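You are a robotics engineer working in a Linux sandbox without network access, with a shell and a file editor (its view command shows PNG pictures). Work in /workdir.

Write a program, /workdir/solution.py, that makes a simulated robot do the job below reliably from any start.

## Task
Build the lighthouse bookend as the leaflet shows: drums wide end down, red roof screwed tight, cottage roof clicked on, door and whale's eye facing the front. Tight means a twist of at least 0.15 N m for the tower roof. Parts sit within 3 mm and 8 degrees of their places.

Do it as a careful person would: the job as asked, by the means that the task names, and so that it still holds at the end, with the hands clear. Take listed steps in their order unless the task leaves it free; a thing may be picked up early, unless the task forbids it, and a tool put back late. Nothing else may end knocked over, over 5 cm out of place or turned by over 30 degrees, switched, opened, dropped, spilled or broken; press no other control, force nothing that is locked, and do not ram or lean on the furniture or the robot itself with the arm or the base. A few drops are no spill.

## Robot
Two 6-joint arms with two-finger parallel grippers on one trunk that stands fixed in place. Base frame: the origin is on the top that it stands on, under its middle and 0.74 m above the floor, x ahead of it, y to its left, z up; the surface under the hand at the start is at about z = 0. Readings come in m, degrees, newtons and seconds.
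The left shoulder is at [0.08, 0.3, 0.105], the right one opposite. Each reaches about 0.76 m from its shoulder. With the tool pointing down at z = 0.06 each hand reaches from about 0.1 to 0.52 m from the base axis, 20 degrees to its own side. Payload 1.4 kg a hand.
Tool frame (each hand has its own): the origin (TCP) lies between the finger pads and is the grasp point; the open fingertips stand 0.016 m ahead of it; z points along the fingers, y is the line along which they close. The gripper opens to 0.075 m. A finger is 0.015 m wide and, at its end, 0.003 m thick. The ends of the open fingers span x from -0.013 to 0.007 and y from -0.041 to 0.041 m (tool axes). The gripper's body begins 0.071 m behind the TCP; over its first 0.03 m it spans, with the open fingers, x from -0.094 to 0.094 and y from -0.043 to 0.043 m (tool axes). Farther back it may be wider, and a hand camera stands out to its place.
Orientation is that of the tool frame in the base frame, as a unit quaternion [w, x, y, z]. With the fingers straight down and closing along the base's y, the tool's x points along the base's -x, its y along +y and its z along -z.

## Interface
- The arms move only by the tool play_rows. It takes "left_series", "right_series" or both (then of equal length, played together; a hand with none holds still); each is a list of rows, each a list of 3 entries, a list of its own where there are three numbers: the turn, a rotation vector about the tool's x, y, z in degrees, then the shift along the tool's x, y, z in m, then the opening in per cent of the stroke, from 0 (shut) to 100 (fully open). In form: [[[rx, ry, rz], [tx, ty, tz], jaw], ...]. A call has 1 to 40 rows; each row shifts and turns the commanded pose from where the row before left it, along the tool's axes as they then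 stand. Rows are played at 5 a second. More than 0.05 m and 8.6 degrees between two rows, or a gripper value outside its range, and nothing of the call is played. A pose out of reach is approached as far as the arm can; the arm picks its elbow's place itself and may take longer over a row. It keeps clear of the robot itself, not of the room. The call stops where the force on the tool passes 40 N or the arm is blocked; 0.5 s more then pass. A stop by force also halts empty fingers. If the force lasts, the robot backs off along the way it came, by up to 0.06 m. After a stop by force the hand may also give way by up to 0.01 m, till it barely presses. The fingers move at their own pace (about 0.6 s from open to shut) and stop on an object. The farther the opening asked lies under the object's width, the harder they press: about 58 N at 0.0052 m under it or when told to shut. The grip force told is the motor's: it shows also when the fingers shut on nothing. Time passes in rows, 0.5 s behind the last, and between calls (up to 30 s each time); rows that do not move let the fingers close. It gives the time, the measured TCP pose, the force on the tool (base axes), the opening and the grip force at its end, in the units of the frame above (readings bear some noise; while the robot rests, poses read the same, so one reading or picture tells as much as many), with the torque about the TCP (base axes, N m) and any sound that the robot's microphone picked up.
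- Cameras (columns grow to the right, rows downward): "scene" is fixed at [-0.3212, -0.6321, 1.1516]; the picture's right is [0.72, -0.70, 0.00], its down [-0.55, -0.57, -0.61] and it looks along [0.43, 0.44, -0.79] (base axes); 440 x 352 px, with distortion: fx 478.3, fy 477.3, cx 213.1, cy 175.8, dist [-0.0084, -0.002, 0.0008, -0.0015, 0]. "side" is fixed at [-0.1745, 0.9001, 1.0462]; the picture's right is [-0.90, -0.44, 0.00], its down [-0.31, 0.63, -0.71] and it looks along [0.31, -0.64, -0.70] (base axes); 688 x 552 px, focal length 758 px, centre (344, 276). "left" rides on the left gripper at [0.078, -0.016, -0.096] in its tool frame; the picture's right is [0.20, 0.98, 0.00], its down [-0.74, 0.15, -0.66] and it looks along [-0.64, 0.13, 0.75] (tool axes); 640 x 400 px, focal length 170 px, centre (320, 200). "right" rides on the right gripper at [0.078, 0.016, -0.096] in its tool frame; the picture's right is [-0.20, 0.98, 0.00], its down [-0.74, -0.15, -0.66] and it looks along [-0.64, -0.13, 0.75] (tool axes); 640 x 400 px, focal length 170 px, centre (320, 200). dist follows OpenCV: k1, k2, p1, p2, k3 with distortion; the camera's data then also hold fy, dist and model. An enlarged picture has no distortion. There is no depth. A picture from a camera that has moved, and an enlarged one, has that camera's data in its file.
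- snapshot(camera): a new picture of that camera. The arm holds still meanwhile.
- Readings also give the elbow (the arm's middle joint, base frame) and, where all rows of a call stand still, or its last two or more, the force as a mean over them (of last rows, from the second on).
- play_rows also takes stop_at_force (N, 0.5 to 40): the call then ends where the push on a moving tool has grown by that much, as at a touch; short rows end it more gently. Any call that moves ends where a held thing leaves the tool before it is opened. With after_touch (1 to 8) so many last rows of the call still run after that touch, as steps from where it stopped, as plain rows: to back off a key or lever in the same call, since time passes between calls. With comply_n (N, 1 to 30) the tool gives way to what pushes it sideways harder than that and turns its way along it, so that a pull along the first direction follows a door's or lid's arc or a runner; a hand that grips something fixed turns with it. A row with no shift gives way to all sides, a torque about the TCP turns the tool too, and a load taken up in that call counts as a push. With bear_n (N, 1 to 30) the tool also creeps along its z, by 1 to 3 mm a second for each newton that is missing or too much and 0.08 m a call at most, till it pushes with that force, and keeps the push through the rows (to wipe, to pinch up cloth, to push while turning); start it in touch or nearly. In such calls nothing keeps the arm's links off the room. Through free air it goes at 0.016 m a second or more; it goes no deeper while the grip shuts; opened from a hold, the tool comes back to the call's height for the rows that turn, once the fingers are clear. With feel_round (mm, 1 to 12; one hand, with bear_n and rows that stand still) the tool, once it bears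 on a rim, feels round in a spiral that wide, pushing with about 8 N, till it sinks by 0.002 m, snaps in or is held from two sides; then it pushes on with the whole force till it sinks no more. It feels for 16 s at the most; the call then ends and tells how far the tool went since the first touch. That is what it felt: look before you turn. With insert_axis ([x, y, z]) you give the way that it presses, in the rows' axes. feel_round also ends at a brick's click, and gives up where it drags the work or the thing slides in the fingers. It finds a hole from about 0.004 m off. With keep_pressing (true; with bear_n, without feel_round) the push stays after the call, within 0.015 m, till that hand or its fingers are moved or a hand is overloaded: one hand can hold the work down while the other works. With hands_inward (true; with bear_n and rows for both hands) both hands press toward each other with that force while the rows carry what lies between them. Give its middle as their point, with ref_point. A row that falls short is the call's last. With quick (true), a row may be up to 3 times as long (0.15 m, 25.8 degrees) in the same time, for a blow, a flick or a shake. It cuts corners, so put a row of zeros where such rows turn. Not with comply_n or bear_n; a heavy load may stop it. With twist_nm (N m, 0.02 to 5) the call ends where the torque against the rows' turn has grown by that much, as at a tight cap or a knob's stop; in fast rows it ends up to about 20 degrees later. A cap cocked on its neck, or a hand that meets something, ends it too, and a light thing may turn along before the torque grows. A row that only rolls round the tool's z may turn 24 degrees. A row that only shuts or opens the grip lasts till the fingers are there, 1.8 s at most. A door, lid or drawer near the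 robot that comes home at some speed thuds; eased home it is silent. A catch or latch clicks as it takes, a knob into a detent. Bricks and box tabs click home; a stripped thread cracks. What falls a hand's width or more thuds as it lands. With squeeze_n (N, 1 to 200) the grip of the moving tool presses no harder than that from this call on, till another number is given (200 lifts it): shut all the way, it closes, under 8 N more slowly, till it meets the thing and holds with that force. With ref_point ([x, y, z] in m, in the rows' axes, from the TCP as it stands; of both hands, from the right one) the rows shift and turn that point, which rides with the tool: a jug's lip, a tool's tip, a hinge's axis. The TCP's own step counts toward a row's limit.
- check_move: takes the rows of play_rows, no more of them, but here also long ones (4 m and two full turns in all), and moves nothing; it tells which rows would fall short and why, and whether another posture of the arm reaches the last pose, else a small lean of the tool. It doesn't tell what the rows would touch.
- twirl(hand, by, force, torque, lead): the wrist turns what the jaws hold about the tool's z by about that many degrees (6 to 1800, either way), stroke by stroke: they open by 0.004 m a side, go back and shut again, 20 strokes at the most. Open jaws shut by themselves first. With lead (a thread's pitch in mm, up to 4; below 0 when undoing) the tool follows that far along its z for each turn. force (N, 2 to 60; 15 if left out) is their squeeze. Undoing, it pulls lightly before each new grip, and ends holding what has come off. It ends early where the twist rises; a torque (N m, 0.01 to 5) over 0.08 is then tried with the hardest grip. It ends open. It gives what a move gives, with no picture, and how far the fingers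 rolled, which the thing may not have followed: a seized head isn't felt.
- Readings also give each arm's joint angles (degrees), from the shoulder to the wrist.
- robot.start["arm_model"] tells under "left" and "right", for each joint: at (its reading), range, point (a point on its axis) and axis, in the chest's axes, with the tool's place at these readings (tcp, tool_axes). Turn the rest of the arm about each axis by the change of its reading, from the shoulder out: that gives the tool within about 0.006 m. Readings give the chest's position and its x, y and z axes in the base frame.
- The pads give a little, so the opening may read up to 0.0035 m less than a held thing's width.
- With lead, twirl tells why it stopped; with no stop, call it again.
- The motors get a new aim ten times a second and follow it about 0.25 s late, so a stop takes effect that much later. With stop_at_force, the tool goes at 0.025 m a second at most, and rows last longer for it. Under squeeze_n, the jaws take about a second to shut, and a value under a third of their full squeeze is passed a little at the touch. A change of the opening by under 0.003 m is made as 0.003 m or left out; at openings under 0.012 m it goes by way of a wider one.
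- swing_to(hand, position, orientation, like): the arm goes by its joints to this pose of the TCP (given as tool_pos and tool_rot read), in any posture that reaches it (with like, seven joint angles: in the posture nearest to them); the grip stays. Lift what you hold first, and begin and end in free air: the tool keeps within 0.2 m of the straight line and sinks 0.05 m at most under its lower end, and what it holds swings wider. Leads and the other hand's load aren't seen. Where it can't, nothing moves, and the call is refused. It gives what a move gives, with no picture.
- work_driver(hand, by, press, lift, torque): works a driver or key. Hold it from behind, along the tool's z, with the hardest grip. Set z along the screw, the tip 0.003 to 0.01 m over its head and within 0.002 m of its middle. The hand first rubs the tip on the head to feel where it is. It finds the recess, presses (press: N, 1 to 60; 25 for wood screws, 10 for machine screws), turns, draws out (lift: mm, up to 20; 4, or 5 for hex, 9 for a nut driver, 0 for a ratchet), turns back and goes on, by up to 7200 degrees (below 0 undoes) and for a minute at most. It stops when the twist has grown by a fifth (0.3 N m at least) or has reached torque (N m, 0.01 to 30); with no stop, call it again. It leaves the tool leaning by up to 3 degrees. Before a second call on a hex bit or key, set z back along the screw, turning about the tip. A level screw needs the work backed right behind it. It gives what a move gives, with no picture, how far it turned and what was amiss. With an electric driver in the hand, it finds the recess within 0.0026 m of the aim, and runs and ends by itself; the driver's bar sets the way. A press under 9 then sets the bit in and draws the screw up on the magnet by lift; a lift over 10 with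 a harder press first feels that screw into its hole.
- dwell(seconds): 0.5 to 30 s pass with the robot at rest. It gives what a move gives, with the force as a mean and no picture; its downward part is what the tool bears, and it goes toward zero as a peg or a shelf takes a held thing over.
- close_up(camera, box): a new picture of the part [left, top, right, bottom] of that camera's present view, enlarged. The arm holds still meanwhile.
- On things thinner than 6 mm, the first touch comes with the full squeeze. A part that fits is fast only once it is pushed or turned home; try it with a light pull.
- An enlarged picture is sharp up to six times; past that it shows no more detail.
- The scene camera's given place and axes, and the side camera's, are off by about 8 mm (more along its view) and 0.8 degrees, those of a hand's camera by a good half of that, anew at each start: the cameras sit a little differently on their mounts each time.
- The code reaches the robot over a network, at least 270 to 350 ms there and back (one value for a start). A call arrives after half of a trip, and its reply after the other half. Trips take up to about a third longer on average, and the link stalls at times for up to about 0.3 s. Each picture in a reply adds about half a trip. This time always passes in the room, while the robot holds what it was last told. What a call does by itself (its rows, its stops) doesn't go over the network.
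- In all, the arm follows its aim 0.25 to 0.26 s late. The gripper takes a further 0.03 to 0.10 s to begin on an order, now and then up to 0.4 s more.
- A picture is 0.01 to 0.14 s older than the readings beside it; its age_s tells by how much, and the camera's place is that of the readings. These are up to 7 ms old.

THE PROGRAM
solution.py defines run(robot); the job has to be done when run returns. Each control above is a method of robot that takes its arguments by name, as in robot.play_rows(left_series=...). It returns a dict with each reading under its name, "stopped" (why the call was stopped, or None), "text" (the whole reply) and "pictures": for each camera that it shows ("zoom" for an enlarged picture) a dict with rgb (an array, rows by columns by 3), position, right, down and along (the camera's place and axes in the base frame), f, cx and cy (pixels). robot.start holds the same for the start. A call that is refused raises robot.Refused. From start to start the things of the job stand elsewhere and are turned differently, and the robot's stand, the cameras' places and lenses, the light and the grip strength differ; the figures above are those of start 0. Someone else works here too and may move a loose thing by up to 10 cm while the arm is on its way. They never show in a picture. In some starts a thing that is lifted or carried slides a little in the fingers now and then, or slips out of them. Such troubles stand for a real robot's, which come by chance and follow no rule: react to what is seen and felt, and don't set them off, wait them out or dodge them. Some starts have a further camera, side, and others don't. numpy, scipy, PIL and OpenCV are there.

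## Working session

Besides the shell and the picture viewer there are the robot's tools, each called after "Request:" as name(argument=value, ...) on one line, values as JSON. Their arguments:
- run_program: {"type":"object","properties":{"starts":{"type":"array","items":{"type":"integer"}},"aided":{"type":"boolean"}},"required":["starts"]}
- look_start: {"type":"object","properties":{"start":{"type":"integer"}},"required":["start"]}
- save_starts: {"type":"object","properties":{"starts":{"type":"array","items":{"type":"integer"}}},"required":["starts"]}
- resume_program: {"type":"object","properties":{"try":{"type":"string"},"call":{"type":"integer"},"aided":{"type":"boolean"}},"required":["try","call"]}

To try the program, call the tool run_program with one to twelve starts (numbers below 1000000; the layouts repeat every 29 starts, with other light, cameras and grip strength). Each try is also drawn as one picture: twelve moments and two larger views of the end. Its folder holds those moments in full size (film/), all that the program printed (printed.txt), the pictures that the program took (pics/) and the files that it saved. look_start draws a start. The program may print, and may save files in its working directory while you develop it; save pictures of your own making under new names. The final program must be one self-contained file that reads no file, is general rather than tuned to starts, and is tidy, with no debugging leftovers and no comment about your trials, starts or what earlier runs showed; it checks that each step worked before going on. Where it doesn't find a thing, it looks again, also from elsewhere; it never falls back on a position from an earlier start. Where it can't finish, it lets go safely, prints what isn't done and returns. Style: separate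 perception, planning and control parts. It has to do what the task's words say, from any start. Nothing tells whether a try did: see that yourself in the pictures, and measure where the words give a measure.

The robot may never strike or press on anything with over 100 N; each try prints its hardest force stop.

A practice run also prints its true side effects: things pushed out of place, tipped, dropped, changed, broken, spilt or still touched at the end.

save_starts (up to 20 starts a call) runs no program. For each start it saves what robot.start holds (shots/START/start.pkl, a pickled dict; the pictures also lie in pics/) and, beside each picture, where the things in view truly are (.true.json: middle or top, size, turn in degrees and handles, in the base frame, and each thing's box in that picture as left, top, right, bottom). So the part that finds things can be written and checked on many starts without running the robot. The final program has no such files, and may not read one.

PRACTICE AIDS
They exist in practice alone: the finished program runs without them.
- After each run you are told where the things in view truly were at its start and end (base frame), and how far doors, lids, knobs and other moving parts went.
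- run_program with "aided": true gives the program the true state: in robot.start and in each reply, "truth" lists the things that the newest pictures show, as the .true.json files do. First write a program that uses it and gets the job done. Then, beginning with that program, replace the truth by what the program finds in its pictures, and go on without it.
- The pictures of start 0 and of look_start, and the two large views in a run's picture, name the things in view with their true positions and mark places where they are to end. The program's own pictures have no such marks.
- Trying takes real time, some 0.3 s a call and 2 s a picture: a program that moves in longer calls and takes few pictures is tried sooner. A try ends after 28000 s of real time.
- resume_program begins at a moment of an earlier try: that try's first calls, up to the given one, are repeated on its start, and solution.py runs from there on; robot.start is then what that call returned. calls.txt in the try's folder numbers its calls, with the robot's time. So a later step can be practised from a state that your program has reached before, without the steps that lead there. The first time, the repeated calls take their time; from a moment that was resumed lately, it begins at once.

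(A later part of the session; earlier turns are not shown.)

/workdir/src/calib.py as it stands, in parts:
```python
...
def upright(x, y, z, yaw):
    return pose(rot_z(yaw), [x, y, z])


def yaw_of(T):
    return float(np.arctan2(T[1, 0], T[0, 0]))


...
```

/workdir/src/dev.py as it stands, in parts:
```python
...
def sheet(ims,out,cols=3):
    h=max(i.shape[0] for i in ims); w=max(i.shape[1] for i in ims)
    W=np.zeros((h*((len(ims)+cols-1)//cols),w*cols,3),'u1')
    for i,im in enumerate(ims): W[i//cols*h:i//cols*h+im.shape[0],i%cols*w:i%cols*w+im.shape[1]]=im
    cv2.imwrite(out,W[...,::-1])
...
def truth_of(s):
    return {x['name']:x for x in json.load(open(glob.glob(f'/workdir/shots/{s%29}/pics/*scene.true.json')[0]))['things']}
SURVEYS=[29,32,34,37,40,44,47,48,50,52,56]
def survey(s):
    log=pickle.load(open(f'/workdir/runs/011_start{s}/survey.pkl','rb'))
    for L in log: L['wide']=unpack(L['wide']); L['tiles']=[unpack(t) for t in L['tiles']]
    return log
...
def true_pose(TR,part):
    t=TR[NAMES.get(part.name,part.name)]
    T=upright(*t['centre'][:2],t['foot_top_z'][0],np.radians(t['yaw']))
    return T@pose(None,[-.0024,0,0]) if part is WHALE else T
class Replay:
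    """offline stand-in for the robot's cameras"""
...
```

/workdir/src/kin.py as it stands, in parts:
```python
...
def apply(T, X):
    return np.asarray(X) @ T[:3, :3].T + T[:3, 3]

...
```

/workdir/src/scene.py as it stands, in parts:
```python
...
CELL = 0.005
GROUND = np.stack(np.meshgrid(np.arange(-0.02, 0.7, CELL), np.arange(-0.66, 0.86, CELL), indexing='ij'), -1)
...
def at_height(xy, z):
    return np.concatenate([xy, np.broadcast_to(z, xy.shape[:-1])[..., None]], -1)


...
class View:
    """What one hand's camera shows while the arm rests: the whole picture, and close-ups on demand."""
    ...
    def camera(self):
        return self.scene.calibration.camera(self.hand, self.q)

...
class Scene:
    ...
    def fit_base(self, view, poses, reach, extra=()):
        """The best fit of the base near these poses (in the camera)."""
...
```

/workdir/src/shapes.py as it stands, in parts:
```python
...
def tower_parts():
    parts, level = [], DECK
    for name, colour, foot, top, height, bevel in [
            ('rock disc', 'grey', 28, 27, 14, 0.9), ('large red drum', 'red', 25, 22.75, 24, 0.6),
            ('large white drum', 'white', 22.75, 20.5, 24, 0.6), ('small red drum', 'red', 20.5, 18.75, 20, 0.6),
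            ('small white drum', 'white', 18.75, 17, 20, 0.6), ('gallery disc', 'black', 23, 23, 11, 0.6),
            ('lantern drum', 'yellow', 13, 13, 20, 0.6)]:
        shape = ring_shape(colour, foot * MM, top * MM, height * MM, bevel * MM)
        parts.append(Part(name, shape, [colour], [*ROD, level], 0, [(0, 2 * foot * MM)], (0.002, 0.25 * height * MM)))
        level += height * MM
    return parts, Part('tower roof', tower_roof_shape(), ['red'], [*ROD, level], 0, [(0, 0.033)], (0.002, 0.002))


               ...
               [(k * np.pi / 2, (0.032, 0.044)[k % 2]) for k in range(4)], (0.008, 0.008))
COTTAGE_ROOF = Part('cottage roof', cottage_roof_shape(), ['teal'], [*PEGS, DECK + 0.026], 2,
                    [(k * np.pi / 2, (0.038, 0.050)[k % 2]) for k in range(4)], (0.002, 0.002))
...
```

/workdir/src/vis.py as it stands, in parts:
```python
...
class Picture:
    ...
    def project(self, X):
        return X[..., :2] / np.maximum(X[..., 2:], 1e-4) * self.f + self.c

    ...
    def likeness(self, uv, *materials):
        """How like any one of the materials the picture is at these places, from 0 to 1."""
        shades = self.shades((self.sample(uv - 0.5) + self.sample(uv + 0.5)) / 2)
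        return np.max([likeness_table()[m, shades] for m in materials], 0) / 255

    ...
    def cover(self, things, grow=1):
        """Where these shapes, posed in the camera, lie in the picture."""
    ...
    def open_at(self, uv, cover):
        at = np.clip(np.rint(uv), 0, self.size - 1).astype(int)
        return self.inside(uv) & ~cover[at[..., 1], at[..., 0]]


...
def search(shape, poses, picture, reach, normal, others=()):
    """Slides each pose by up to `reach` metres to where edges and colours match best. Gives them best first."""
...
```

```bash
cd /workdir; cat src/scene.py src/dev.py src/arm0.py t_survey.py; cat solution.py
```

```text
from calib import *

CELL = 0.005
GROUND = np.stack(np.meshgrid(np.arange(-0.02, 0.7, CELL), np.arange(-0.66, 0.86, CELL), indexing='ij'), -1)


def spread(*sigmas):
    return np.diag(np.square(sigmas))


def at_height(xy, z):
    return np.concatenate([xy, np.broadcast_to(z, xy.shape[:-1])[..., None]], -1)


def best_fit(fits):
    return max(fits, key=lambda fit: fit.quality, default=Fit(np.eye(4)))


def door_side(T, picture):
    """The cottage's pose or that pose turned half round, whichever has the door where the picture shows it."""
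    facing = T if inv(T)[1, 3] < 0 else T @ pose(rot_z(np.pi))
    marks = np.array([(x, -0.016, z) for x in (-0.013, -0.002, 0.002, 0.013) for z in (0.013, 0.017)])
    painted = picture.likeness(picture.project(apply(facing, marks)), MAT['white']).mean() < 0.4
    return facing if painted else facing @ pose(rot_z(np.pi))


class View:
    """What one hand's camera shows while the arm rests: the whole picture, and close-ups on demand."""

    def __init__(self, robot, hand, gap, scene):
        self.robot, self.hand, self.scene = robot, hand, scene
        self.fingers = finger_shape(round(gap / MM))
        data = robot.snapshot(camera=hand)['pictures'][hand]
        if hand not in scene.tints:
            scene.tints[hand] = table_tint(data['rgb'][:240, :, :3].astype(np.float32))
        self.wide = self.picture(data)
        axes = Rotation.from_matrix(np.array([data['right'], data['down'], data['along']]).T).as_matrix()
        self.q = ik(hand, pose(axes, data['position']) @ inv(camera_mount(hand)))

    def picture(self, data):
        return Picture(data['rgb'][..., :3], data['f'], [data['cx'] - 0.5, data['cy'] - 0.5], self.scene.tints[self.hand])

    @property
    def camera(self):
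        return self.scene.calibration.camera(self.hand, self.q)

    @property
    def tool(self):
        """The tool's pose in the camera."""
        return inv(self.scene.calibration.mount(self.hand))

    def shows(self, T, point, border=6):
        seen = apply(T, point)
        return bool(seen[2] > 0.03 and self.wide.inside(self.wide.project(seen), border))

    def zoom(self, seen, margin):
        """A close-up of these points (in the camera's axes) with a margin in metres round them."""
        uv = np.clip(self.wide.project(seen), 0, self.wide.size)
        span = np.ptp(uv, axis=0) + 2 * margin * self.wide.f / max(np.median(seen[:, 2]), 0.05)
        size = np.rint(self.wide.size * np.clip((span / self.wide.size).max(), 1 / 6, 1))
        if size[0] > 0.75 * self.wide.size[0]:
            return self.wide
        corner = np.clip(np.rint((uv.min(0) + uv.max(0) - size) / 2), 0, self.wide.size - size)
        box = [int(v) for v in (*corner, *(corner + size))]
        return self.picture(self.robot.close_up(camera=self.hand, box=box)['pictures']['zoom'])

    def others(self, but=(), near=None):
        """The fingers and the known things, posed in the camera; with `near`, only parts that lie close to that place."""
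        back, things = inv(self.camera), [(self.fingers, self.tool)]
        for part, T in self.scene.poses.items():
            if part not in but and (near is None or part is BASE or np.linalg.norm(T[:2, 3] - near[:2]) < 0.1):
                things.append((part.shape, back @ T))
        held = self.scene.held.get(self.hand)
        if held and held[0] not in but:
            things.append((held[0].shape, self.tool @ held[1]))
        return things


class Scene:
    """What is known of the table top, and the ways of finding it out."""

    def __init__(self):
        self.calibration = Calibration()
        self.tints = {}
        self.poses = {}
        self.merit = {}
        self.sightings = {}
        self.calibrated = set()
        self.held = {}
        self.seated = []

    def set_base(self, T):
        self.poses[BASE] = T
        for part in self.seated:
            self.poses[part] = T @ part.seat

    def calibrate_fingers(self, view):
        """Finds where the camera sits on the hand from the fingers in its picture."""
        picture = view.zoom(apply(view.tool, [[0.006, -0.05, 0.016], [0.006, 0.05, 0.016], [0.006, 0, -0.035]]), 0.012)
        ahead = np.array([0, 0, 1.0])
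        poses = [pose(None, ahead * d) @ view.tool for d in (-0.01, -0.005, 0, 0.005, 0.01)]
        fit = best_fit(fit_shape(view.fingers, view.tool, spread(*[0.004] * 3, *[0.006] * 3), [picture], 0.005, start=T)
                       for T in search(view.fingers, poses, picture, 0.016, ahead)[:3])
        return fit.found > 0.6 and self.calibration.see_fingers(view.hand, fit)

    def candidates(self, part, view, cover):
        """Places on the table at which the picture has the part's colour with bare ground round it, best first."""
        picture, back, level = view.wide, inv(view.camera), 0.003 + (DECK if part is BASE else part.height / 2)
        places = at_height(GROUND[::1 + (part is BASE), ::1 + (part is BASE)].reshape(-1, 2), level)
        seen = apply(back, places)
        uv = picture.project(seen)
        keep = picture.open_at(uv, cover) & (seen[:, 2] > 0.03) & (np.linalg.norm(seen, axis=1) < 0.75)
        places = places[keep][picture.likeness(uv[keep], *part.colours) > 0.5]
        away = places - view.camera[:3, 3]
        circle = at_height(np.array([(np.cos(a), np.sin(a)) for a in np.arange(12) * np.pi / 6]), 0.0)
        inner, outer = {BASE: (0.035, 0.14), WHALE: (0.01, 0.05)}.get(part, (0.5 * part.radius, 1.3 * part.radius + 0.003))
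        lean = at_height(away[:, :2] / -away[:, 2:] * min(part.height, 0.03) / 2, 0.0)
        stretch = (at_height(unit(away[:, :2]), 0.0) @ circle.T)[..., None] * lean[:, None]
        shares = []
        for ring, materials in ((places[:, None] + inner * circle, part.colours),
                                (places[:, None] + outer * circle + stretch, [MAT['table'], MAT['tray']])):
            uv = picture.project(apply(back, ring))
            shares.append(np.where(picture.open_at(uv, cover), picture.likeness(uv, *materials), 0.45).mean(1))
        score, found = shares[0] ** 2 * (0.2 + 0.8 * shares[1]), []
        while len(found) < 3 and len(score) and score.max() > 0.3:
            found.append(places[score.argmax()])
            score[np.linalg.norm(places - found[-1], axis=1) < 1.2 * part.radius] = 0
        return found

    def fit_base(self, view, poses, reach, extra=()):
        """The best fit of the base near these poses (in the camera)."""
        back, others = inv(view.camera), view.others(but=[BASE])
        if BASE in self.poses:
            others = view.others(but=[BASE, *self.seated]) + [(p.shape, poses[0] @ p.seat) for p in self.seated]
        if reach > 0.012:
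            poses = search(BASE.shape, poses, view.wide, reach, back[:3, 2], others[:1])[:3]
        fits, doubt = [], self.calibration.doubt(view.hand, view.q)
        for T in poses:
            carry = adjoint(inv(T))
            covariance = carry @ doubt @ carry.T + spread(0, 0, 6 * reach, reach, reach, 0)
            others = [view.others()[0], *view.others(but=[BASE, *self.seated])[1:], *[(p.shape, T @ p.seat) for p in self.seated]]
            fits.append(fit_shape(BASE.shape, T, covariance, [view.wide], min(reach, 0.02), others))
        return best_fit(fits)

    def find_base(self, view):
        """Looks for the base all over the picture, or near its last place once that is known."""
        back, calibration = inv(view.camera), self.calibration
        fit = Fit(np.eye(4))
        if BASE in self.poses:
            for reach in (0.006, 0.04):
                if fit.quality < 0.62:
                    fit = best_fit([fit, self.fit_base(view, [back @ self.poses[BASE]], reach)])
        if fit.quality < 0.62:
            for place in self.candidates(BASE, view, view.wide.cover(view.others(but=[BASE])[:1]))[:2]:
                poses = [back @ upright(*place[:2], 0, yaw) for yaw in np.arange(30) * np.pi / 15]
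                fit = best_fit([fit, self.fit_base(view, poses, 0.07)])
        if fit.quality < 0.58 or fit.count < 80:
            return None
        world = view.camera @ fit.T
        if world[2, 2] < 0.98 or abs(world[2, 3]) > 0.06:
            return None
        if BASE not in self.poses or not calibration.see_base(view.hand, view.q, fit):
            if fit.quality < 0.68:
                return None
            calibration.put_base(world)
            calibration.see_base(view.hand, view.q, fit)
        self.calibrated.add(view.hand)
        self.set_base(calibration.base())
        for part in self.sightings:
            self.poses[part] = self.place_of(part)
        return fit

    def fit_part(self, part, view, place, reach, yaw=None, picture=None):
        """Fits a part that stands upright within `reach` of a place; gives the fit and its pose on the table."""
        back, others = inv(view.camera), view.others(but=[part], near=place)
        yaws = [yaw or 0.0] if yaw is not None or not part.turns else np.arange(24 // part.turns) * np.pi / 12
        poses = [back @ upright(*place, a) for a in yaws]
        picture = picture or view.zoom(apply(poses[0], part.shape.points), reach + 0.005 * bool(part.turns))
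        covariance = spread(0.03, 0.03, 0.3 if part.turns else 0.001, 0.02, 0.02, 0.015)
        fits = []
        for T in search(part.shape, poses, picture, reach, back[:3, 2], others)[:4]:
            fit = fit_shape(part.shape, T, covariance, [picture], 0.005, others)
            world = view.camera @ fit.T
            if abs(world[2, 3] - 0.004) < 0.007 + 0.04 * view.camera[2, 3] and world[2, 2] > 0.98:
                fits.append(fit)
        fit = best_fit(fits)
        if part is COTTAGE and fit.quality:
            fit = fit_shape(part.shape, door_side(fit.T, picture), covariance, [picture], 0.001, others)
        return fit, view.camera @ fit.T

    def note(self, part, view, fit, world):
        """Takes a sighting as the part's place, unless a better one is known for it or for that spot."""
        far = np.linalg.norm(fit.T[:3, 3])
        merit = fit.quality - 0.6 * far
        rivals = [other for other, T in self.poses.items() if other not in (BASE, part, *self.seated)
                  and np.linalg.norm(T[:2, 3] - world[:2, 3]) < 0.02]
        if fit.quality < 0.5 or any(self.merit.get(other, -1) > merit for other in [part, *rivals]):
            return False
        for other in rivals:
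            self.forget(other)
        self.sightings[part], self.merit[part] = (view.hand, view.q, fit.T), merit
        self.poses[part] = self.place_of(part)
        return True

    def place_of(self, part):
        """Where a sighting puts the part. From afar its size tells the distance less well than the table's plane."""
        hand, q, T = self.sightings[part]
        camera = self.calibration.camera(hand, q)
        eye, middle = camera[:3, 3], apply(camera @ T, part.middle)
        if np.linalg.norm(T[:3, 3]) > 0.25:
            middle = eye + (middle - eye) * (eye[2] - 0.004 - part.middle[2]) / (eye[2] - middle[2])
        return upright(*(middle - part.middle), yaw_of(camera @ T))

    def forget(self, part):
        for record in (self.poses, self.merit, self.sightings):
            record.pop(part, None)

    def find_parts(self, view, parts):
        """Looks for these parts all over the picture."""
        cover = view.wide.cover(view.others(but=PARTS))
        for part in parts:
            for place in self.candidates(part, view, cover):
                far = np.linalg.norm(place - view.camera[:3, 3])
                taken = [other for other, T in self.poses.items()
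                         if np.linalg.norm(T[:2, 3] - place[:2]) < 0.02 and self.merit.get(other, 0) > 0.45]
                if not taken and self.merit.get(part, -1) < min(0.45, 0.75 - 0.6 * far):
                    reach = 0.03 if part is WHALE else 0.015
                    self.note(part, view, *self.fit_part(part, view, np.array([*place[:2], 0.004]), reach))
from scene import *
import pickle,glob,json,time
np.set_printoptions(precision=2,suppress=True,linewidth=200)
DM=np.array([57.3,57.3,57.3,1e3,1e3,1e3])
def draw(pic,things,k=1,others=(),col=(255,0,255)):
    im=cv2.resize(pic.rgb.astype('u1'),None,fx=k,fy=k,interpolation=cv2.INTER_CUBIC)
    for sh,T in things:
        X,uv,n,s=outline(sh,T,pic,others,count=500,spacing=3)
        for u in (uv+0.5)*k-0.5: cv2.circle(im,(int(round(u[0]*8)),int(round(u[1]*8))),6,col,-1,cv2.LINE_AA,3)
    return im
def sheet(ims,out,cols=3):
    h=max(i.shape[0] for i in ims); w=max(i.shape[1] for i in ims)
    W=np.zeros((h*((len(ims)+cols-1)//cols),w*cols,3),'u1')
    for i,im in enumerate(ims): W[i//cols*h:i//cols*h+im.shape[0],i%cols*w:i%cols*w+im.shape[1]]=im
    cv2.imwrite(out,W[...,::-1])
def unpack(p):
    p=dict(p); p['rgb']=cv2.imdecode(p['rgb'],1); return p
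def truth_of(s):
    return {x['name']:x for x in json.load(open(glob.glob(f'/workdir/shots/{s%29}/pics/*scene.true.json')[0]))['things']}
SURVEYS=[29,32,34,37,40,44,47,48,50,52,56]
def survey(s):
    log=pickle.load(open(f'/workdir/runs/011_start{s}/survey.pkl','rb'))
    for L in log: L['wide']=unpack(L['wide']); L['tiles']=[unpack(t) for t in L['tiles']]
    return log
NAMES={'base':'bookend base','whale':'toy whale','cottage':'toy cottage'}
def true_pose(TR,part):
    t=TR[NAMES.get(part.name,part.name)]
    T=upright(*t['centre'][:2],t['foot_top_z'][0],np.radians(t['yaw']))
    return T@pose(None,[-.0024,0,0]) if part is WHALE else T
class Replay:
    """offline stand-in for the robot's cameras"""
    n=0
    def __init__(s,L): s.L=L
    def snapshot(s,camera): return {'pictures':{camera:s.L['wide']}}
    def close_up(s,camera,box):
        Replay.n+=1; w=s.L['wide']; k=min(640/(box[2]-box[0]),3.0); W,H=int((box[2]-box[0])*k),int((box[3]-box[1])*k); f=w['f']*k; cx=(w['cx']-box[0])*k; cy=(w['cy']-box[1])*k
        out=np.zeros((H,W,3),'u1')
        for t in [w]+s.L['tiles']:
            a=f/t['f']; M=np.array([[a,0,cx-.5-a*(t['cx']-.5)],[0,a,cy-.5-a*(t['cy']-.5)]])
            g=1 if t is w else np.mean(w['rgb'][max(0,int(w['cy']-t['cy']*w['f']/t['f'])):,max(0,int(w['cx']-t['cx']*w['f']/t['f'])):][:133,:213])/t['rgb'].mean()
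            cv2.warpAffine(np.clip(t['rgb']*g,0,255).astype('u1'),M,(W,H),out,cv2.INTER_LINEAR,cv2.BORDER_TRANSPARENT)
        return {'pictures':{'zoom':dict(rgb=out,f=f,cx=cx,cy=cy)}}
from kin import *
class Arm0:
    def __init__(s,robot,h):
        s.robot=robot; s.h=h; s.r=robot.start; s.C=s.T(); s.jaw=100
    def T(s): return pose(from_quat(s.r[s.h+'_tool_rot']),s.r[s.h+'_tool_pos'])
    def q(s): return ik(s.h,s.T())
    def play(s,path,**kw):
        for i in range(0,len(path),40):
            rows=[]
            for T in path[i:i+40]:
                D=inv(s.C)@T; rows.append([np.degrees(rotvec(D[:3,:3])).tolist(),D[:3,3].tolist(),s.jaw]); s.C=T
            s.r=s.robot.play_rows(**{s.h+'_series':rows},**kw)
            ex=[k for k in s.r if 'reach' in k]
            if s.r['stopped'] or ex:
                print('STOP',s.r['stopped'],[(k,s.r[k]) for k in ex]); s.C=s.T(); return False
        return True
    def line(s,T,step=0.02,**kw):
        D=rotvec(s.C[:3,:3].T@T[:3,:3]); d=T[:3,3]-s.C[:3,3]
        n=max(1,int(np.ceil(max(np.linalg.norm(d)/step,np.degrees(np.linalg.norm(D))/6))))
        return s.play([pose(s.C[:3,:3]@rot(D*k/n),s.C[:3,3]+d*k/n) for k in range(1,n+1)],**kw)
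    def joint(s,q1,**kw):
        q0=ik(s.h,s.C)
        for n in range(1,200):
            P=[fk(s.h,q0+(q1-q0)*k/n) for k in range(n+1)]
            if all(np.linalg.norm(a[:3,3]-b[:3,3])<0.04 and np.linalg.norm(rotvec(a[:3,:3].T@b[:3,:3]))<0.13 for a,b in zip(P,P[1:])): break
        return s.play(P[1:],**kw)
    def grip(s,jaw,n=1,**kw):
        s.jaw=jaw; return s.play([s.C]*n,**kw)
def mount(h):
    g=1 if h=='left' else -1
    z=unit([-0.64,0.13*g,0.755]); x=unit([0.203*g,0.979,0]); x=unit(x-z*(x@z))
    return pose(np.array([x,np.cross(z,x),z]).T,[0.078,-0.016*g,-0.096])
def proj(p,X):
    d=np.array(X)-p['position']; z=d@p['along']
    return np.stack([p['cx']+p['f']*(d@p['right'])/z, p['cy']+p['f']*(d@p['down'])/z],-1)
import sys; sys.path.insert(0,'src')
from dev import *
for s in ([int(a) for a in sys.argv[1:]] or SURVEYS):
    TR=truth_of(s); log=survey(s); sc=Scene(); t0=time.time(); Replay.n=0; info=[]; done=set(); views=[]
    for i in (0,2,1,3,4,0,5,7,6,8,9,5):
        L=log[i]; v=View(Replay(L),L['h'],.075,sc); views.append(v)
        if v.hand not in done and sc.calibrate_fingers(v): done.add(v.hand)
        f=sc.find_base(v); info.append('%.2f'%f.quality if f else '-')
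        if v.hand in sc.calibrated: sc.find_parts(v,PARTS)
    print(s,'%.0fs'%(time.time()-t0),Replay.n,len(done),[sc.tints[h][:2].round(2).tolist() for h in HANDS],' '.join(info))
    o=[]
    for p in [BASE]+PARTS:
        if p not in sc.poses: o.append(p.name+' MISSING'); continue
        T=true_pose(TR,p); e=np.linalg.norm(sc.poses[p][:2,3]-T[:2,3])*1e3; a=np.degrees(yaw_of(inv(T)@sc.poses[p])*p.turns); a=(a+180)%360-180
        o.append('%.0f'%e+('/%.0f°'%a if p.turns else '')+'(%.2f)'%sc.merit.get(p,0))
    print('    ',' '.join(o))
    for v in views: v.robot=None
    pickle.dump((sc.calibration,{p.name:T for p,T in sc.poses.items()},sc.tints),open(f'tmp/scene{s}.pkl','wb'))
import sys; sys.path.insert(0,'/workdir/src')
from arm0 import *
import pickle,cv2
def run(robot):
    A={h:Arm0(robot,h) for h in('left','right')}; log=[]
    def pack(p):
        p=dict(p); p['rgb']=cv2.imencode('.png',p['rgb'][...,:3])[1]; return p
    for h,a in A.items():
        q=a.q(); a.line(pose(tool_rot(q[0],np.radians(30)),a.C[:3,3]+rot_z(q[0])@[-0.03,0,0.12]))
        a.joint(np.radians([60 if h=='left' else -60,-25,10,84,0,0]))
    for h,a in A.items():
        s=1 if h=='left' else -1
        for i,(az,roll) in enumerate([(-50,0),(-35,-90),(0,0),(35,90),(55,0)]):
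            a.joint(np.radians([s*az,-25,10,84,0,s*roll])); a.line(a.C)
            L=dict(h=h,r={k:v for k,v in a.r.items() if k!='truth'},wide=pack(robot.snapshot(camera=h)['pictures'][h]),tiles=[])
            for y in (0,133):
                for x in (0,213,426): L['tiles'].append(pack(robot.close_up(camera=h,box=[x,y,x+214,y+134])['pictures']['zoom']))
            log.append(L)
    pickle.dump(log,open('survey.pkl','wb'))
```

View /workdir/start0/pics/000_side.png

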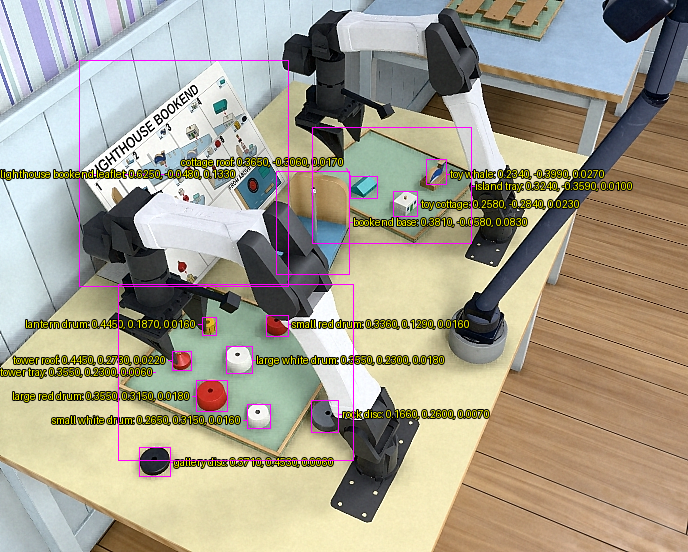

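```bash
cd /workdir; cat > tmp/lay.py <<'E'
import sys; sys.path.insert(0,'/workdir/src')
from dev import *
ims=[]
for s in range(29):
    TR=truth_of(s); im=np.full((260,420,3),255,'u1'); k=330
    P=lambda p:(int(215-p[1]*k),int(235-p[0]*k))
    def poly(T,xs,ys,c): cv2.polylines(im,[np.array([P(apply(T,[x,y,0])) for x,y in ((xs[0],ys[0]),(xs[1],ys[0]),(xs[1],ys[1]),(xs[0],ys[1]))])],True,c,1,cv2.LINE_AA)
    for n,t in TR.items():
        T=upright(*t['centre'][:2],0,np.radians(t.get('yaw',0))); a,b=np.array(t['size'][:2])/2
        col={'red':(220,0,0),'white':(150,150,220),'rock':(110,110,110),'gall':(0,0,0),'lant':(220,180,0),'tower roof':(255,0,160),'cottage roof':(0,150,150),'whale':(0,0,200),'tray':(0,170,0),'leaf':(160,160,160),'base':(0,90,255)}
        c=[v for kk,v in col.items() if kk in n]; c=c[0] if c else (120,80,0)
        if any(w in n for w in('drum','disc','tower roof')): cv2.circle(im,P(t['centre']),int(a*k),c,-1,cv2.LINE_AA)
        else: poly(T,(-a,a),(-b,b),c)
        if 'base' in n and 'leaf' not in n:
            poly(T,(-.112,-.096),(-.06,.06),(160,90,0)); cv2.circle(im,P(apply(T,[*ROD,0])),3,(0,0,0),-1); poly(T,SLOT[0]+[-.012,.012],SLOT[1]+[-.006,.006],(0,0,200))
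    for h in HANDS:
        cv2.circle(im,P(ROOT[h]),14,(0,0,0),1)
        cv2.circle(im,P(ROOT[h]),int(.5*k),(200,200,200),1)
    cv2.putText(im,str(s),(4,18),0,.6,(0,0,0),2); cv2.rectangle(im,(0,0),(419,259),(0,0,0)); ims.append(im)
sheet(ims,'tmp/lay.png',5)
print(list(truth_of(0).keys()))
for s in range(29):
    TR=truth_of(s); B=true_pose(TR,BASE); rod=apply(B,[*ROD,0])
    print(s,'yaw %4.0f'%np.degrees(yaw_of(B)),' '.join('%s r=%.2f up@%4.0f'%(h[0],np.linalg.norm((rod-ROOT[h])[:2]),(np.degrees(yaw_of(B)+np.pi-np.arctan2(*(rod-ROOT[h])[1::-1]))+180)%360-180) for h in HANDS))
E
python tmp/lay.py
```

```text
['bookend base', 'rock disc', 'large red drum', 'large white drum', 'small red drum', 'small white drum', 'gallery disc', 'lantern drum', 'toy cottage', 'toy whale', 'tower roof', 'cottage roof', 'tower tray', 'island tray', 'lighthouse bookend leaflet']
0 yaw   99 l r=0.49 up@ -30 r r=0.38 up@-116
1 yaw  157 l r=0.43 up@  46 r r=0.26 up@ -76
2 yaw   80 l r=0.38 up@ -22 r r=0.24 up@-170
3 yaw  -80 l r=0.35 up@ 103 r r=0.68 up@  41
4 yaw  178 l r=0.41 up@  55 r r=0.34 up@ -51
5 yaw   10 l r=0.33 up@-111 r r=0.36 up@ 128
6 yaw -178 l r=0.49 up@  51 r r=0.40 up@ -33
7 yaw -171 l r=0.44 up@  76 r r=0.26 up@ -39
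8 yaw -163 l r=0.27 up@  33 r r=0.59 up@ -46
9 yaw  168 l r=0.39 up@  46 r r=0.34 up@ -64
10 yaw   91 l r=0.18 up@ -65 r r=0.55 up@-162
11 yaw -161 l r=0.28 up@  60 r r=0.47 up@ -44
12 yaw   98 l r=0.29 up@ -66 r r=0.59 up@-143
13 yaw  -97 l r=0.42 up@ 117 r r=0.51 up@  37
14 yaw   11 l r=0.30 up@-153 r r=0.59 up@ 130
15 yaw  166 l r=0.46 up@  50 r r=0.28 up@ -57
16 yaw    8 l r=0.27 up@-161 r r=0.61 up@ 124
17 yaw  -86 l r=0.52 up@ 152 r r=0.32 up@  64
18 yaw -169 l r=0.33 up@  18 r r=0.65 up@ -49
19 yaw  -52 l r=0.38 up@-175 r r=0.35 up@  74
20 yaw  -91 l r=0.32 up@  91 r r=0.67 up@  28
21 yaw  126 l r=0.44 up@   5 r r=0.32 up@ -99
22 yaw    1 l r=0.55 up@-121 r r=0.32 up@ 156
23 yaw   -4 l r=0.36 up@-135 r r=0.40 up@ 122
24 yaw  148 l r=0.46 up@  27 r r=0.31 up@ -74
25 yaw   26 l r=0.28 up@-149 r r=0.64 up@ 142
26 yaw  -95 l r=0.29 up@  91 r r=0.64 up@  22
27 yaw -179 l r=0.22 up@   8 r r=0.61 up@ -68
28 yaw   12 l r=0.23 up@-138 r r=0.53 up@ 124
```

View /workdir/tmp/lay.png

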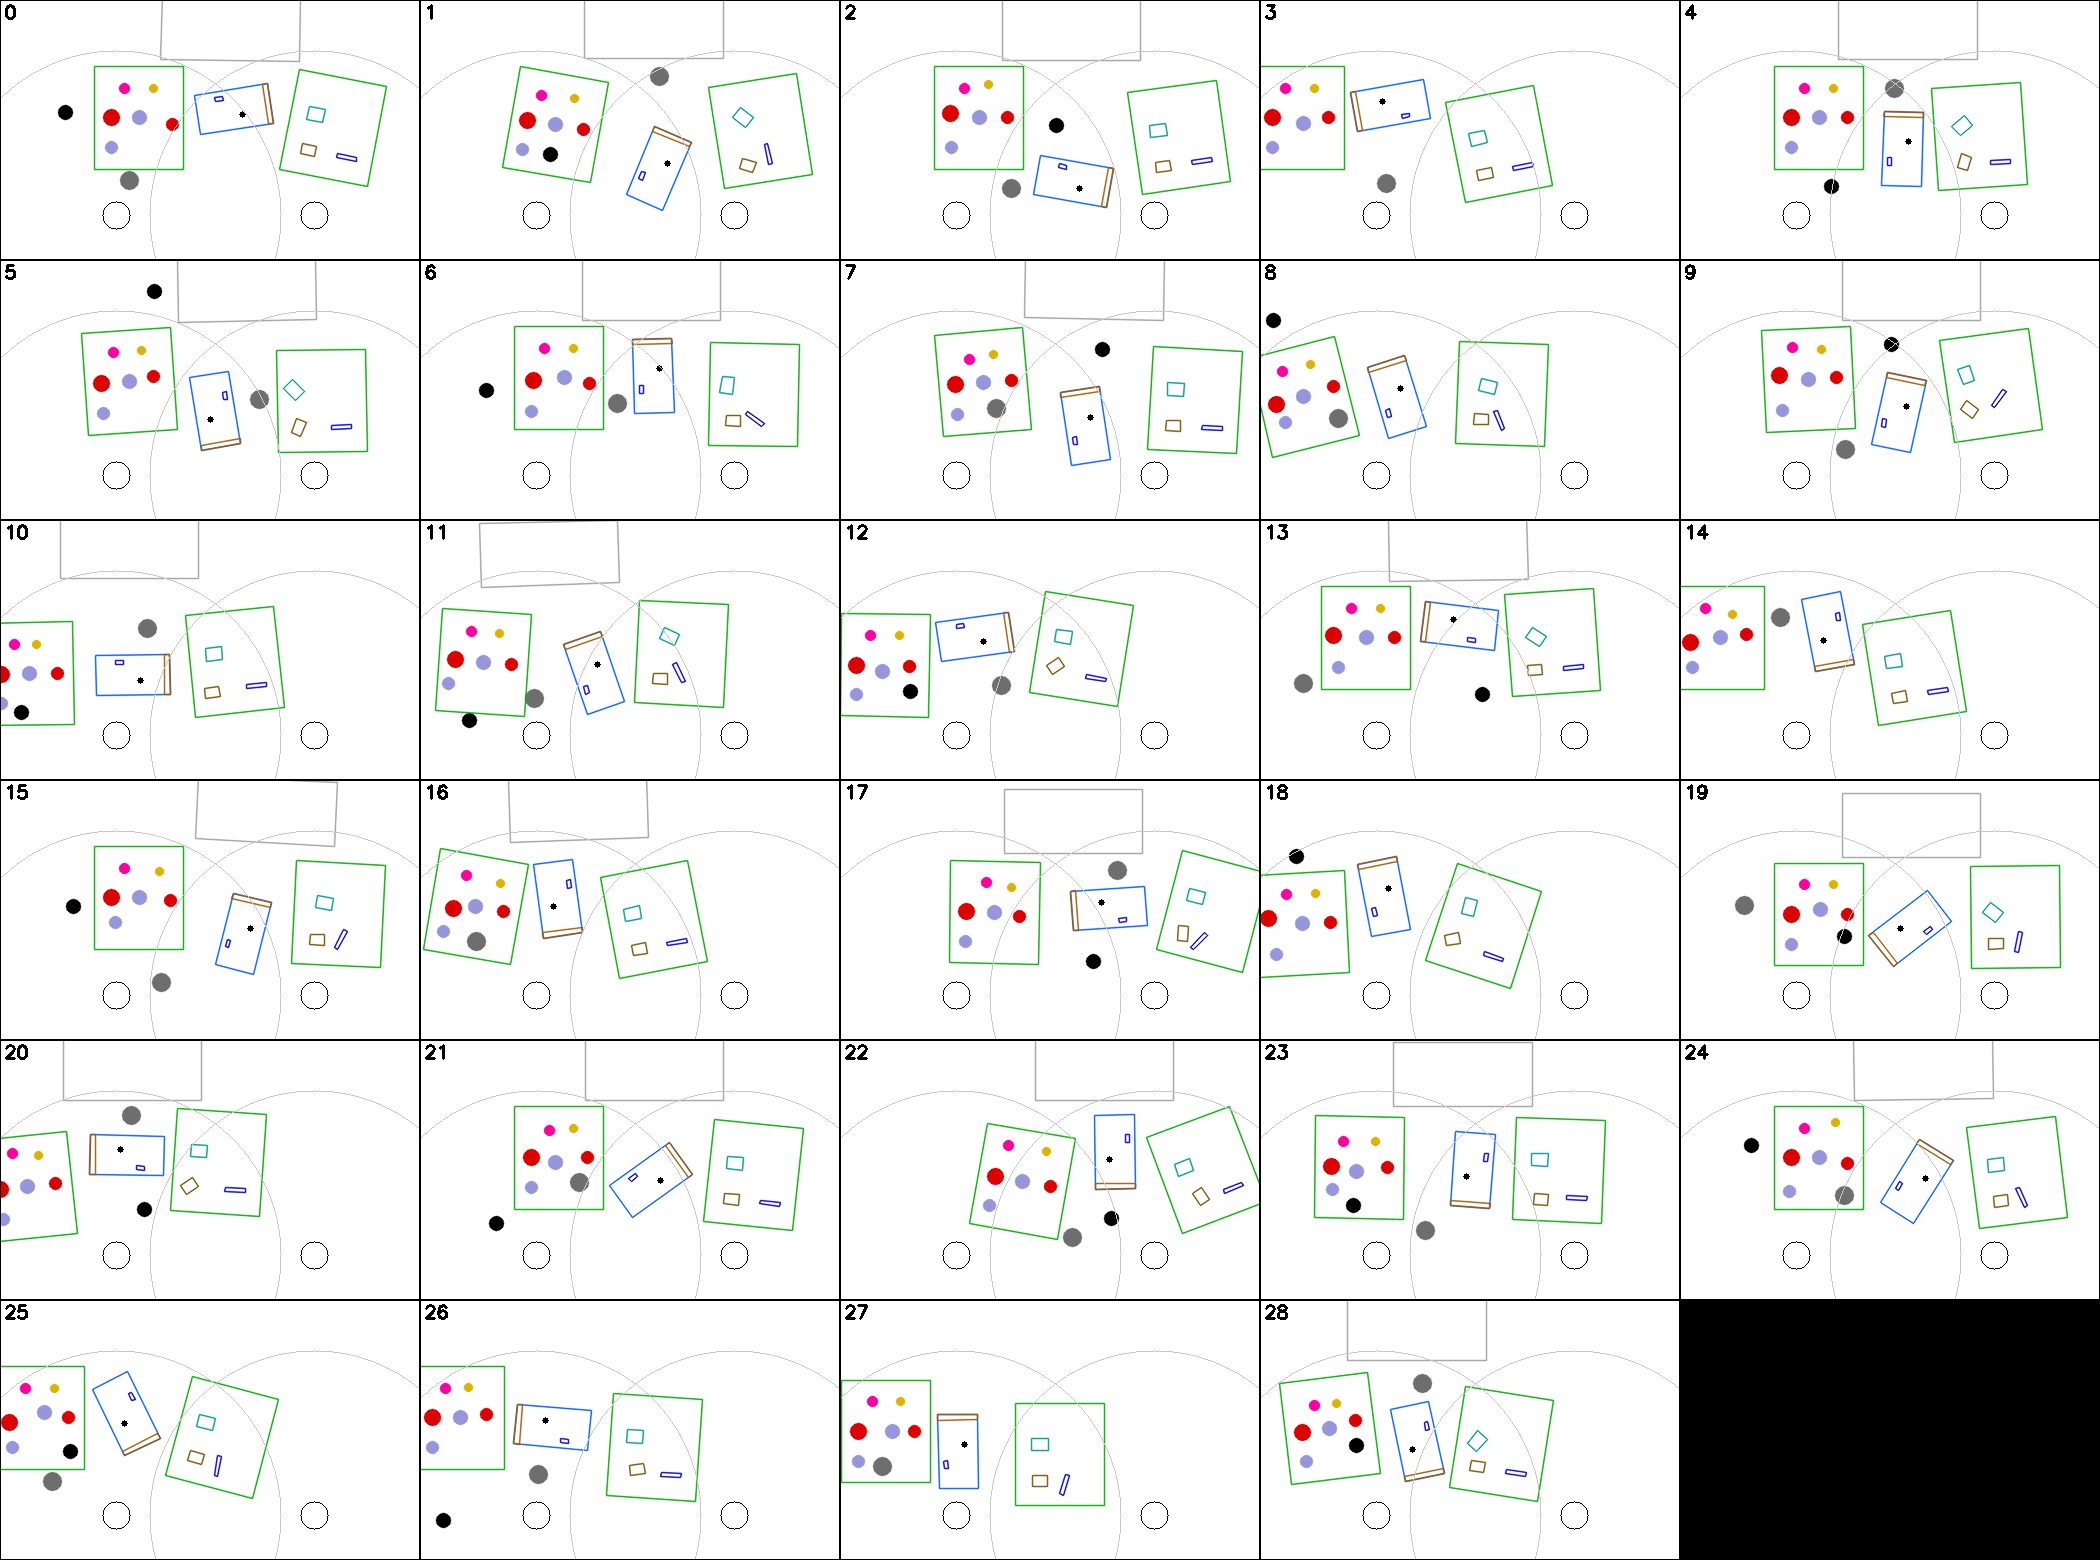

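```bash
cd /workdir; python - <<'E'
import re
s=open('src/scene.py').read()
s=s.replace('''    """The cottage's pose or that pose turned half round, whichever has the door where the picture shows it."""
    facing''','''    """The cottage's pose or that pose turned half round, whichever has the door where the picture shows it."""
    facing''')
s=s.replace('''        back, others = inv(view.camera), view.others(but=[BASE])
        if BASE in self.poses:
            others = view.others(but=[BASE, *self.seated]) + [(p.shape, poses[0] @ p.seat) for p in self.seated]
        if reach > 0.012:
            poses = search(BASE.shape, poses, view.wide, reach, back[:3, 2], others[:1])[:3]
''','''        loose = view.others(but=[BASE, *self.seated])
        if reach > 0.012:
            poses = search(BASE.shape, poses, view.wide, reach, inv(view.camera)[:3, 2], view.own())[:3]
''')
s=s.replace('''            others = [view.others()[0], *view.others(but=[BASE, *self.seated])[1:], *[(p.shape, T @ p.seat) for p in self.seated]]
''','''            others = loose + [(part.shape, T @ part.seat) for part in self.seated]
''')
s=s.replace("def fit_base(self, view, poses, reach, extra=()):","def fit_base(self, view, poses, reach):")
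s=s.replace("view.wide.cover(view.others(but=[BASE])[:1])","view.wide.cover(view.own())")
s=s.replace('''    def others(self, but=(), near=None):
        """The fingers and the known things, posed in the camera; with `near`, only parts that lie close to that place."""
        back, things = inv(self.camera), [(self.fingers, self.tool)]
''','''    def own(self, but=()):
        """The fingers and what they hold, posed in the camera."""
        part, grasp = self.scene.held.get(self.hand, (None, None))
        return [(self.fingers, self.tool)] + ([(part.shape, self.tool @ grasp)] if part and part not in but else [])

    def others(self, but=(), near=None):
        """The fingers and the known things, posed in the camera; with `near`, only parts that lie close to that place."""
        back, things = inv(self.camera), self.own(but)
''')
s=s.replace('''        held = self.scene.held.get(self.hand)
        if held and held[0] not in but:
            things.append((held[0].shape, self.tool @ held[1]))
        return things
''','''        return things
''')
s=s.replace('''class Scene:
''','''class Ground:
    """Which cells of the table top were seen bare, and which showed something that is no part of the kit."""

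    def __init__(self):
        self.votes = np.zeros((3, *GROUND.shape[:2]))

    def see(self, view):
        seen = apply(inv(view.camera), at_height(GROUND, 0.004))
        uv, far = view.wide.project(seen), np.linalg.norm(seen, axis=2)
        shown = view.wide.open_at(uv, view.wide.cover(view.others(), grow=3)) & (seen[..., 2] > 0.03)
        table, tray = (view.wide.likeness(uv[shown], MAT[name]) for name in ('table', 'tray'))
        self.votes[:, shown] += np.array([table, tray, 1 - np.maximum(table, tray)]) * (0.2 / far[shown]) ** 5

    def share(self, *kinds):
        return self.votes[list(kinds)].sum(0) / (self.votes.sum(0) + 1e-4)

    def heights(self):
        """A guess at the height of the other things: narrow ones are rims, wide ones rise like the leaflet."""
        depth = CELL * distance_transform_edt(self.share(2) > 0.6)
        return np.where(depth > 0, np.clip(2.0 * (depth - 0.012), 0.012, 0.27), 0.0)

    def room(self):
        """For each cell, how far the bare, level ground reaches round it, and its height."""
        table, tray = (CELL * distance_transform_edt(self.share(kind) > 0.5) for kind in (0, 1))
        return np.maximum(table, tray), np.where(tray > table, TRAY_FLOOR, 0.0)


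class Scene:
''')
s=s.replace("        self.tints = {}\n","        self.ground = Ground()\n        self.tints = {}\n")
s=s.replace("from calib import *\n","from calib import *\nfrom scipy.ndimage import distance_transform_edt\n")
open('src/scene.py','w').write(s)
E
cat > t_ground.py <<'E'
import sys; sys.path.insert(0,'src')
from dev import *
ims=[]
P={p.name:p for p in [BASE]+PARTS}
for s in SURVEYS:
    log=survey(s); sc=Scene(); sc.calibration,poses,sc.tints=pickle.load(open(f'tmp/scene{s}.pkl','rb')); sc.poses={P[n]:T for n,T in poses.items()}
    for L in log: sc.ground.see(View(Replay(L),L['h'],.075,sc))
    g=sc.ground; H=g.heights()
    im=(g.share(0)[...,None]*[230,210,120]+g.share(1)[...,None]*[120,200,140]).astype('u1'); im[H>0]=np.stack([100+H[H>0]*550,0*H[H>0],100-H[H>0]*370],1)
    im=np.ascontiguousarray(cv2.resize(im[::-1,::-1],None,fx=2,fy=2,interpolation=cv2.INTER_NEAREST))
    PP=lambda p:(int((GROUND[0,-1,1]-p[1])/CELL*2),int((GROUND[-1,0,0]-p[0])/CELL*2))
    for n,t in truth_of(s).items():
        T=upright(*t['centre'][:2],0,np.radians(t.get('yaw',0))); a,b=np.array(t['size'][:2])/2
        cv2.polylines(im,[np.array([PP(apply(T,[x,y,0])) for x,y in ((-a,-b),(a,-b),(a,b),(-a,b))])],True,(255,255,255),1)
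    ims.append(im); pickle.dump(g.votes,open(f'tmp/ground{s}.pkl','wb'))
sheet(ims,'tmp/o.png',3)
E
python t_ground.py
```

```text
(no output)
```

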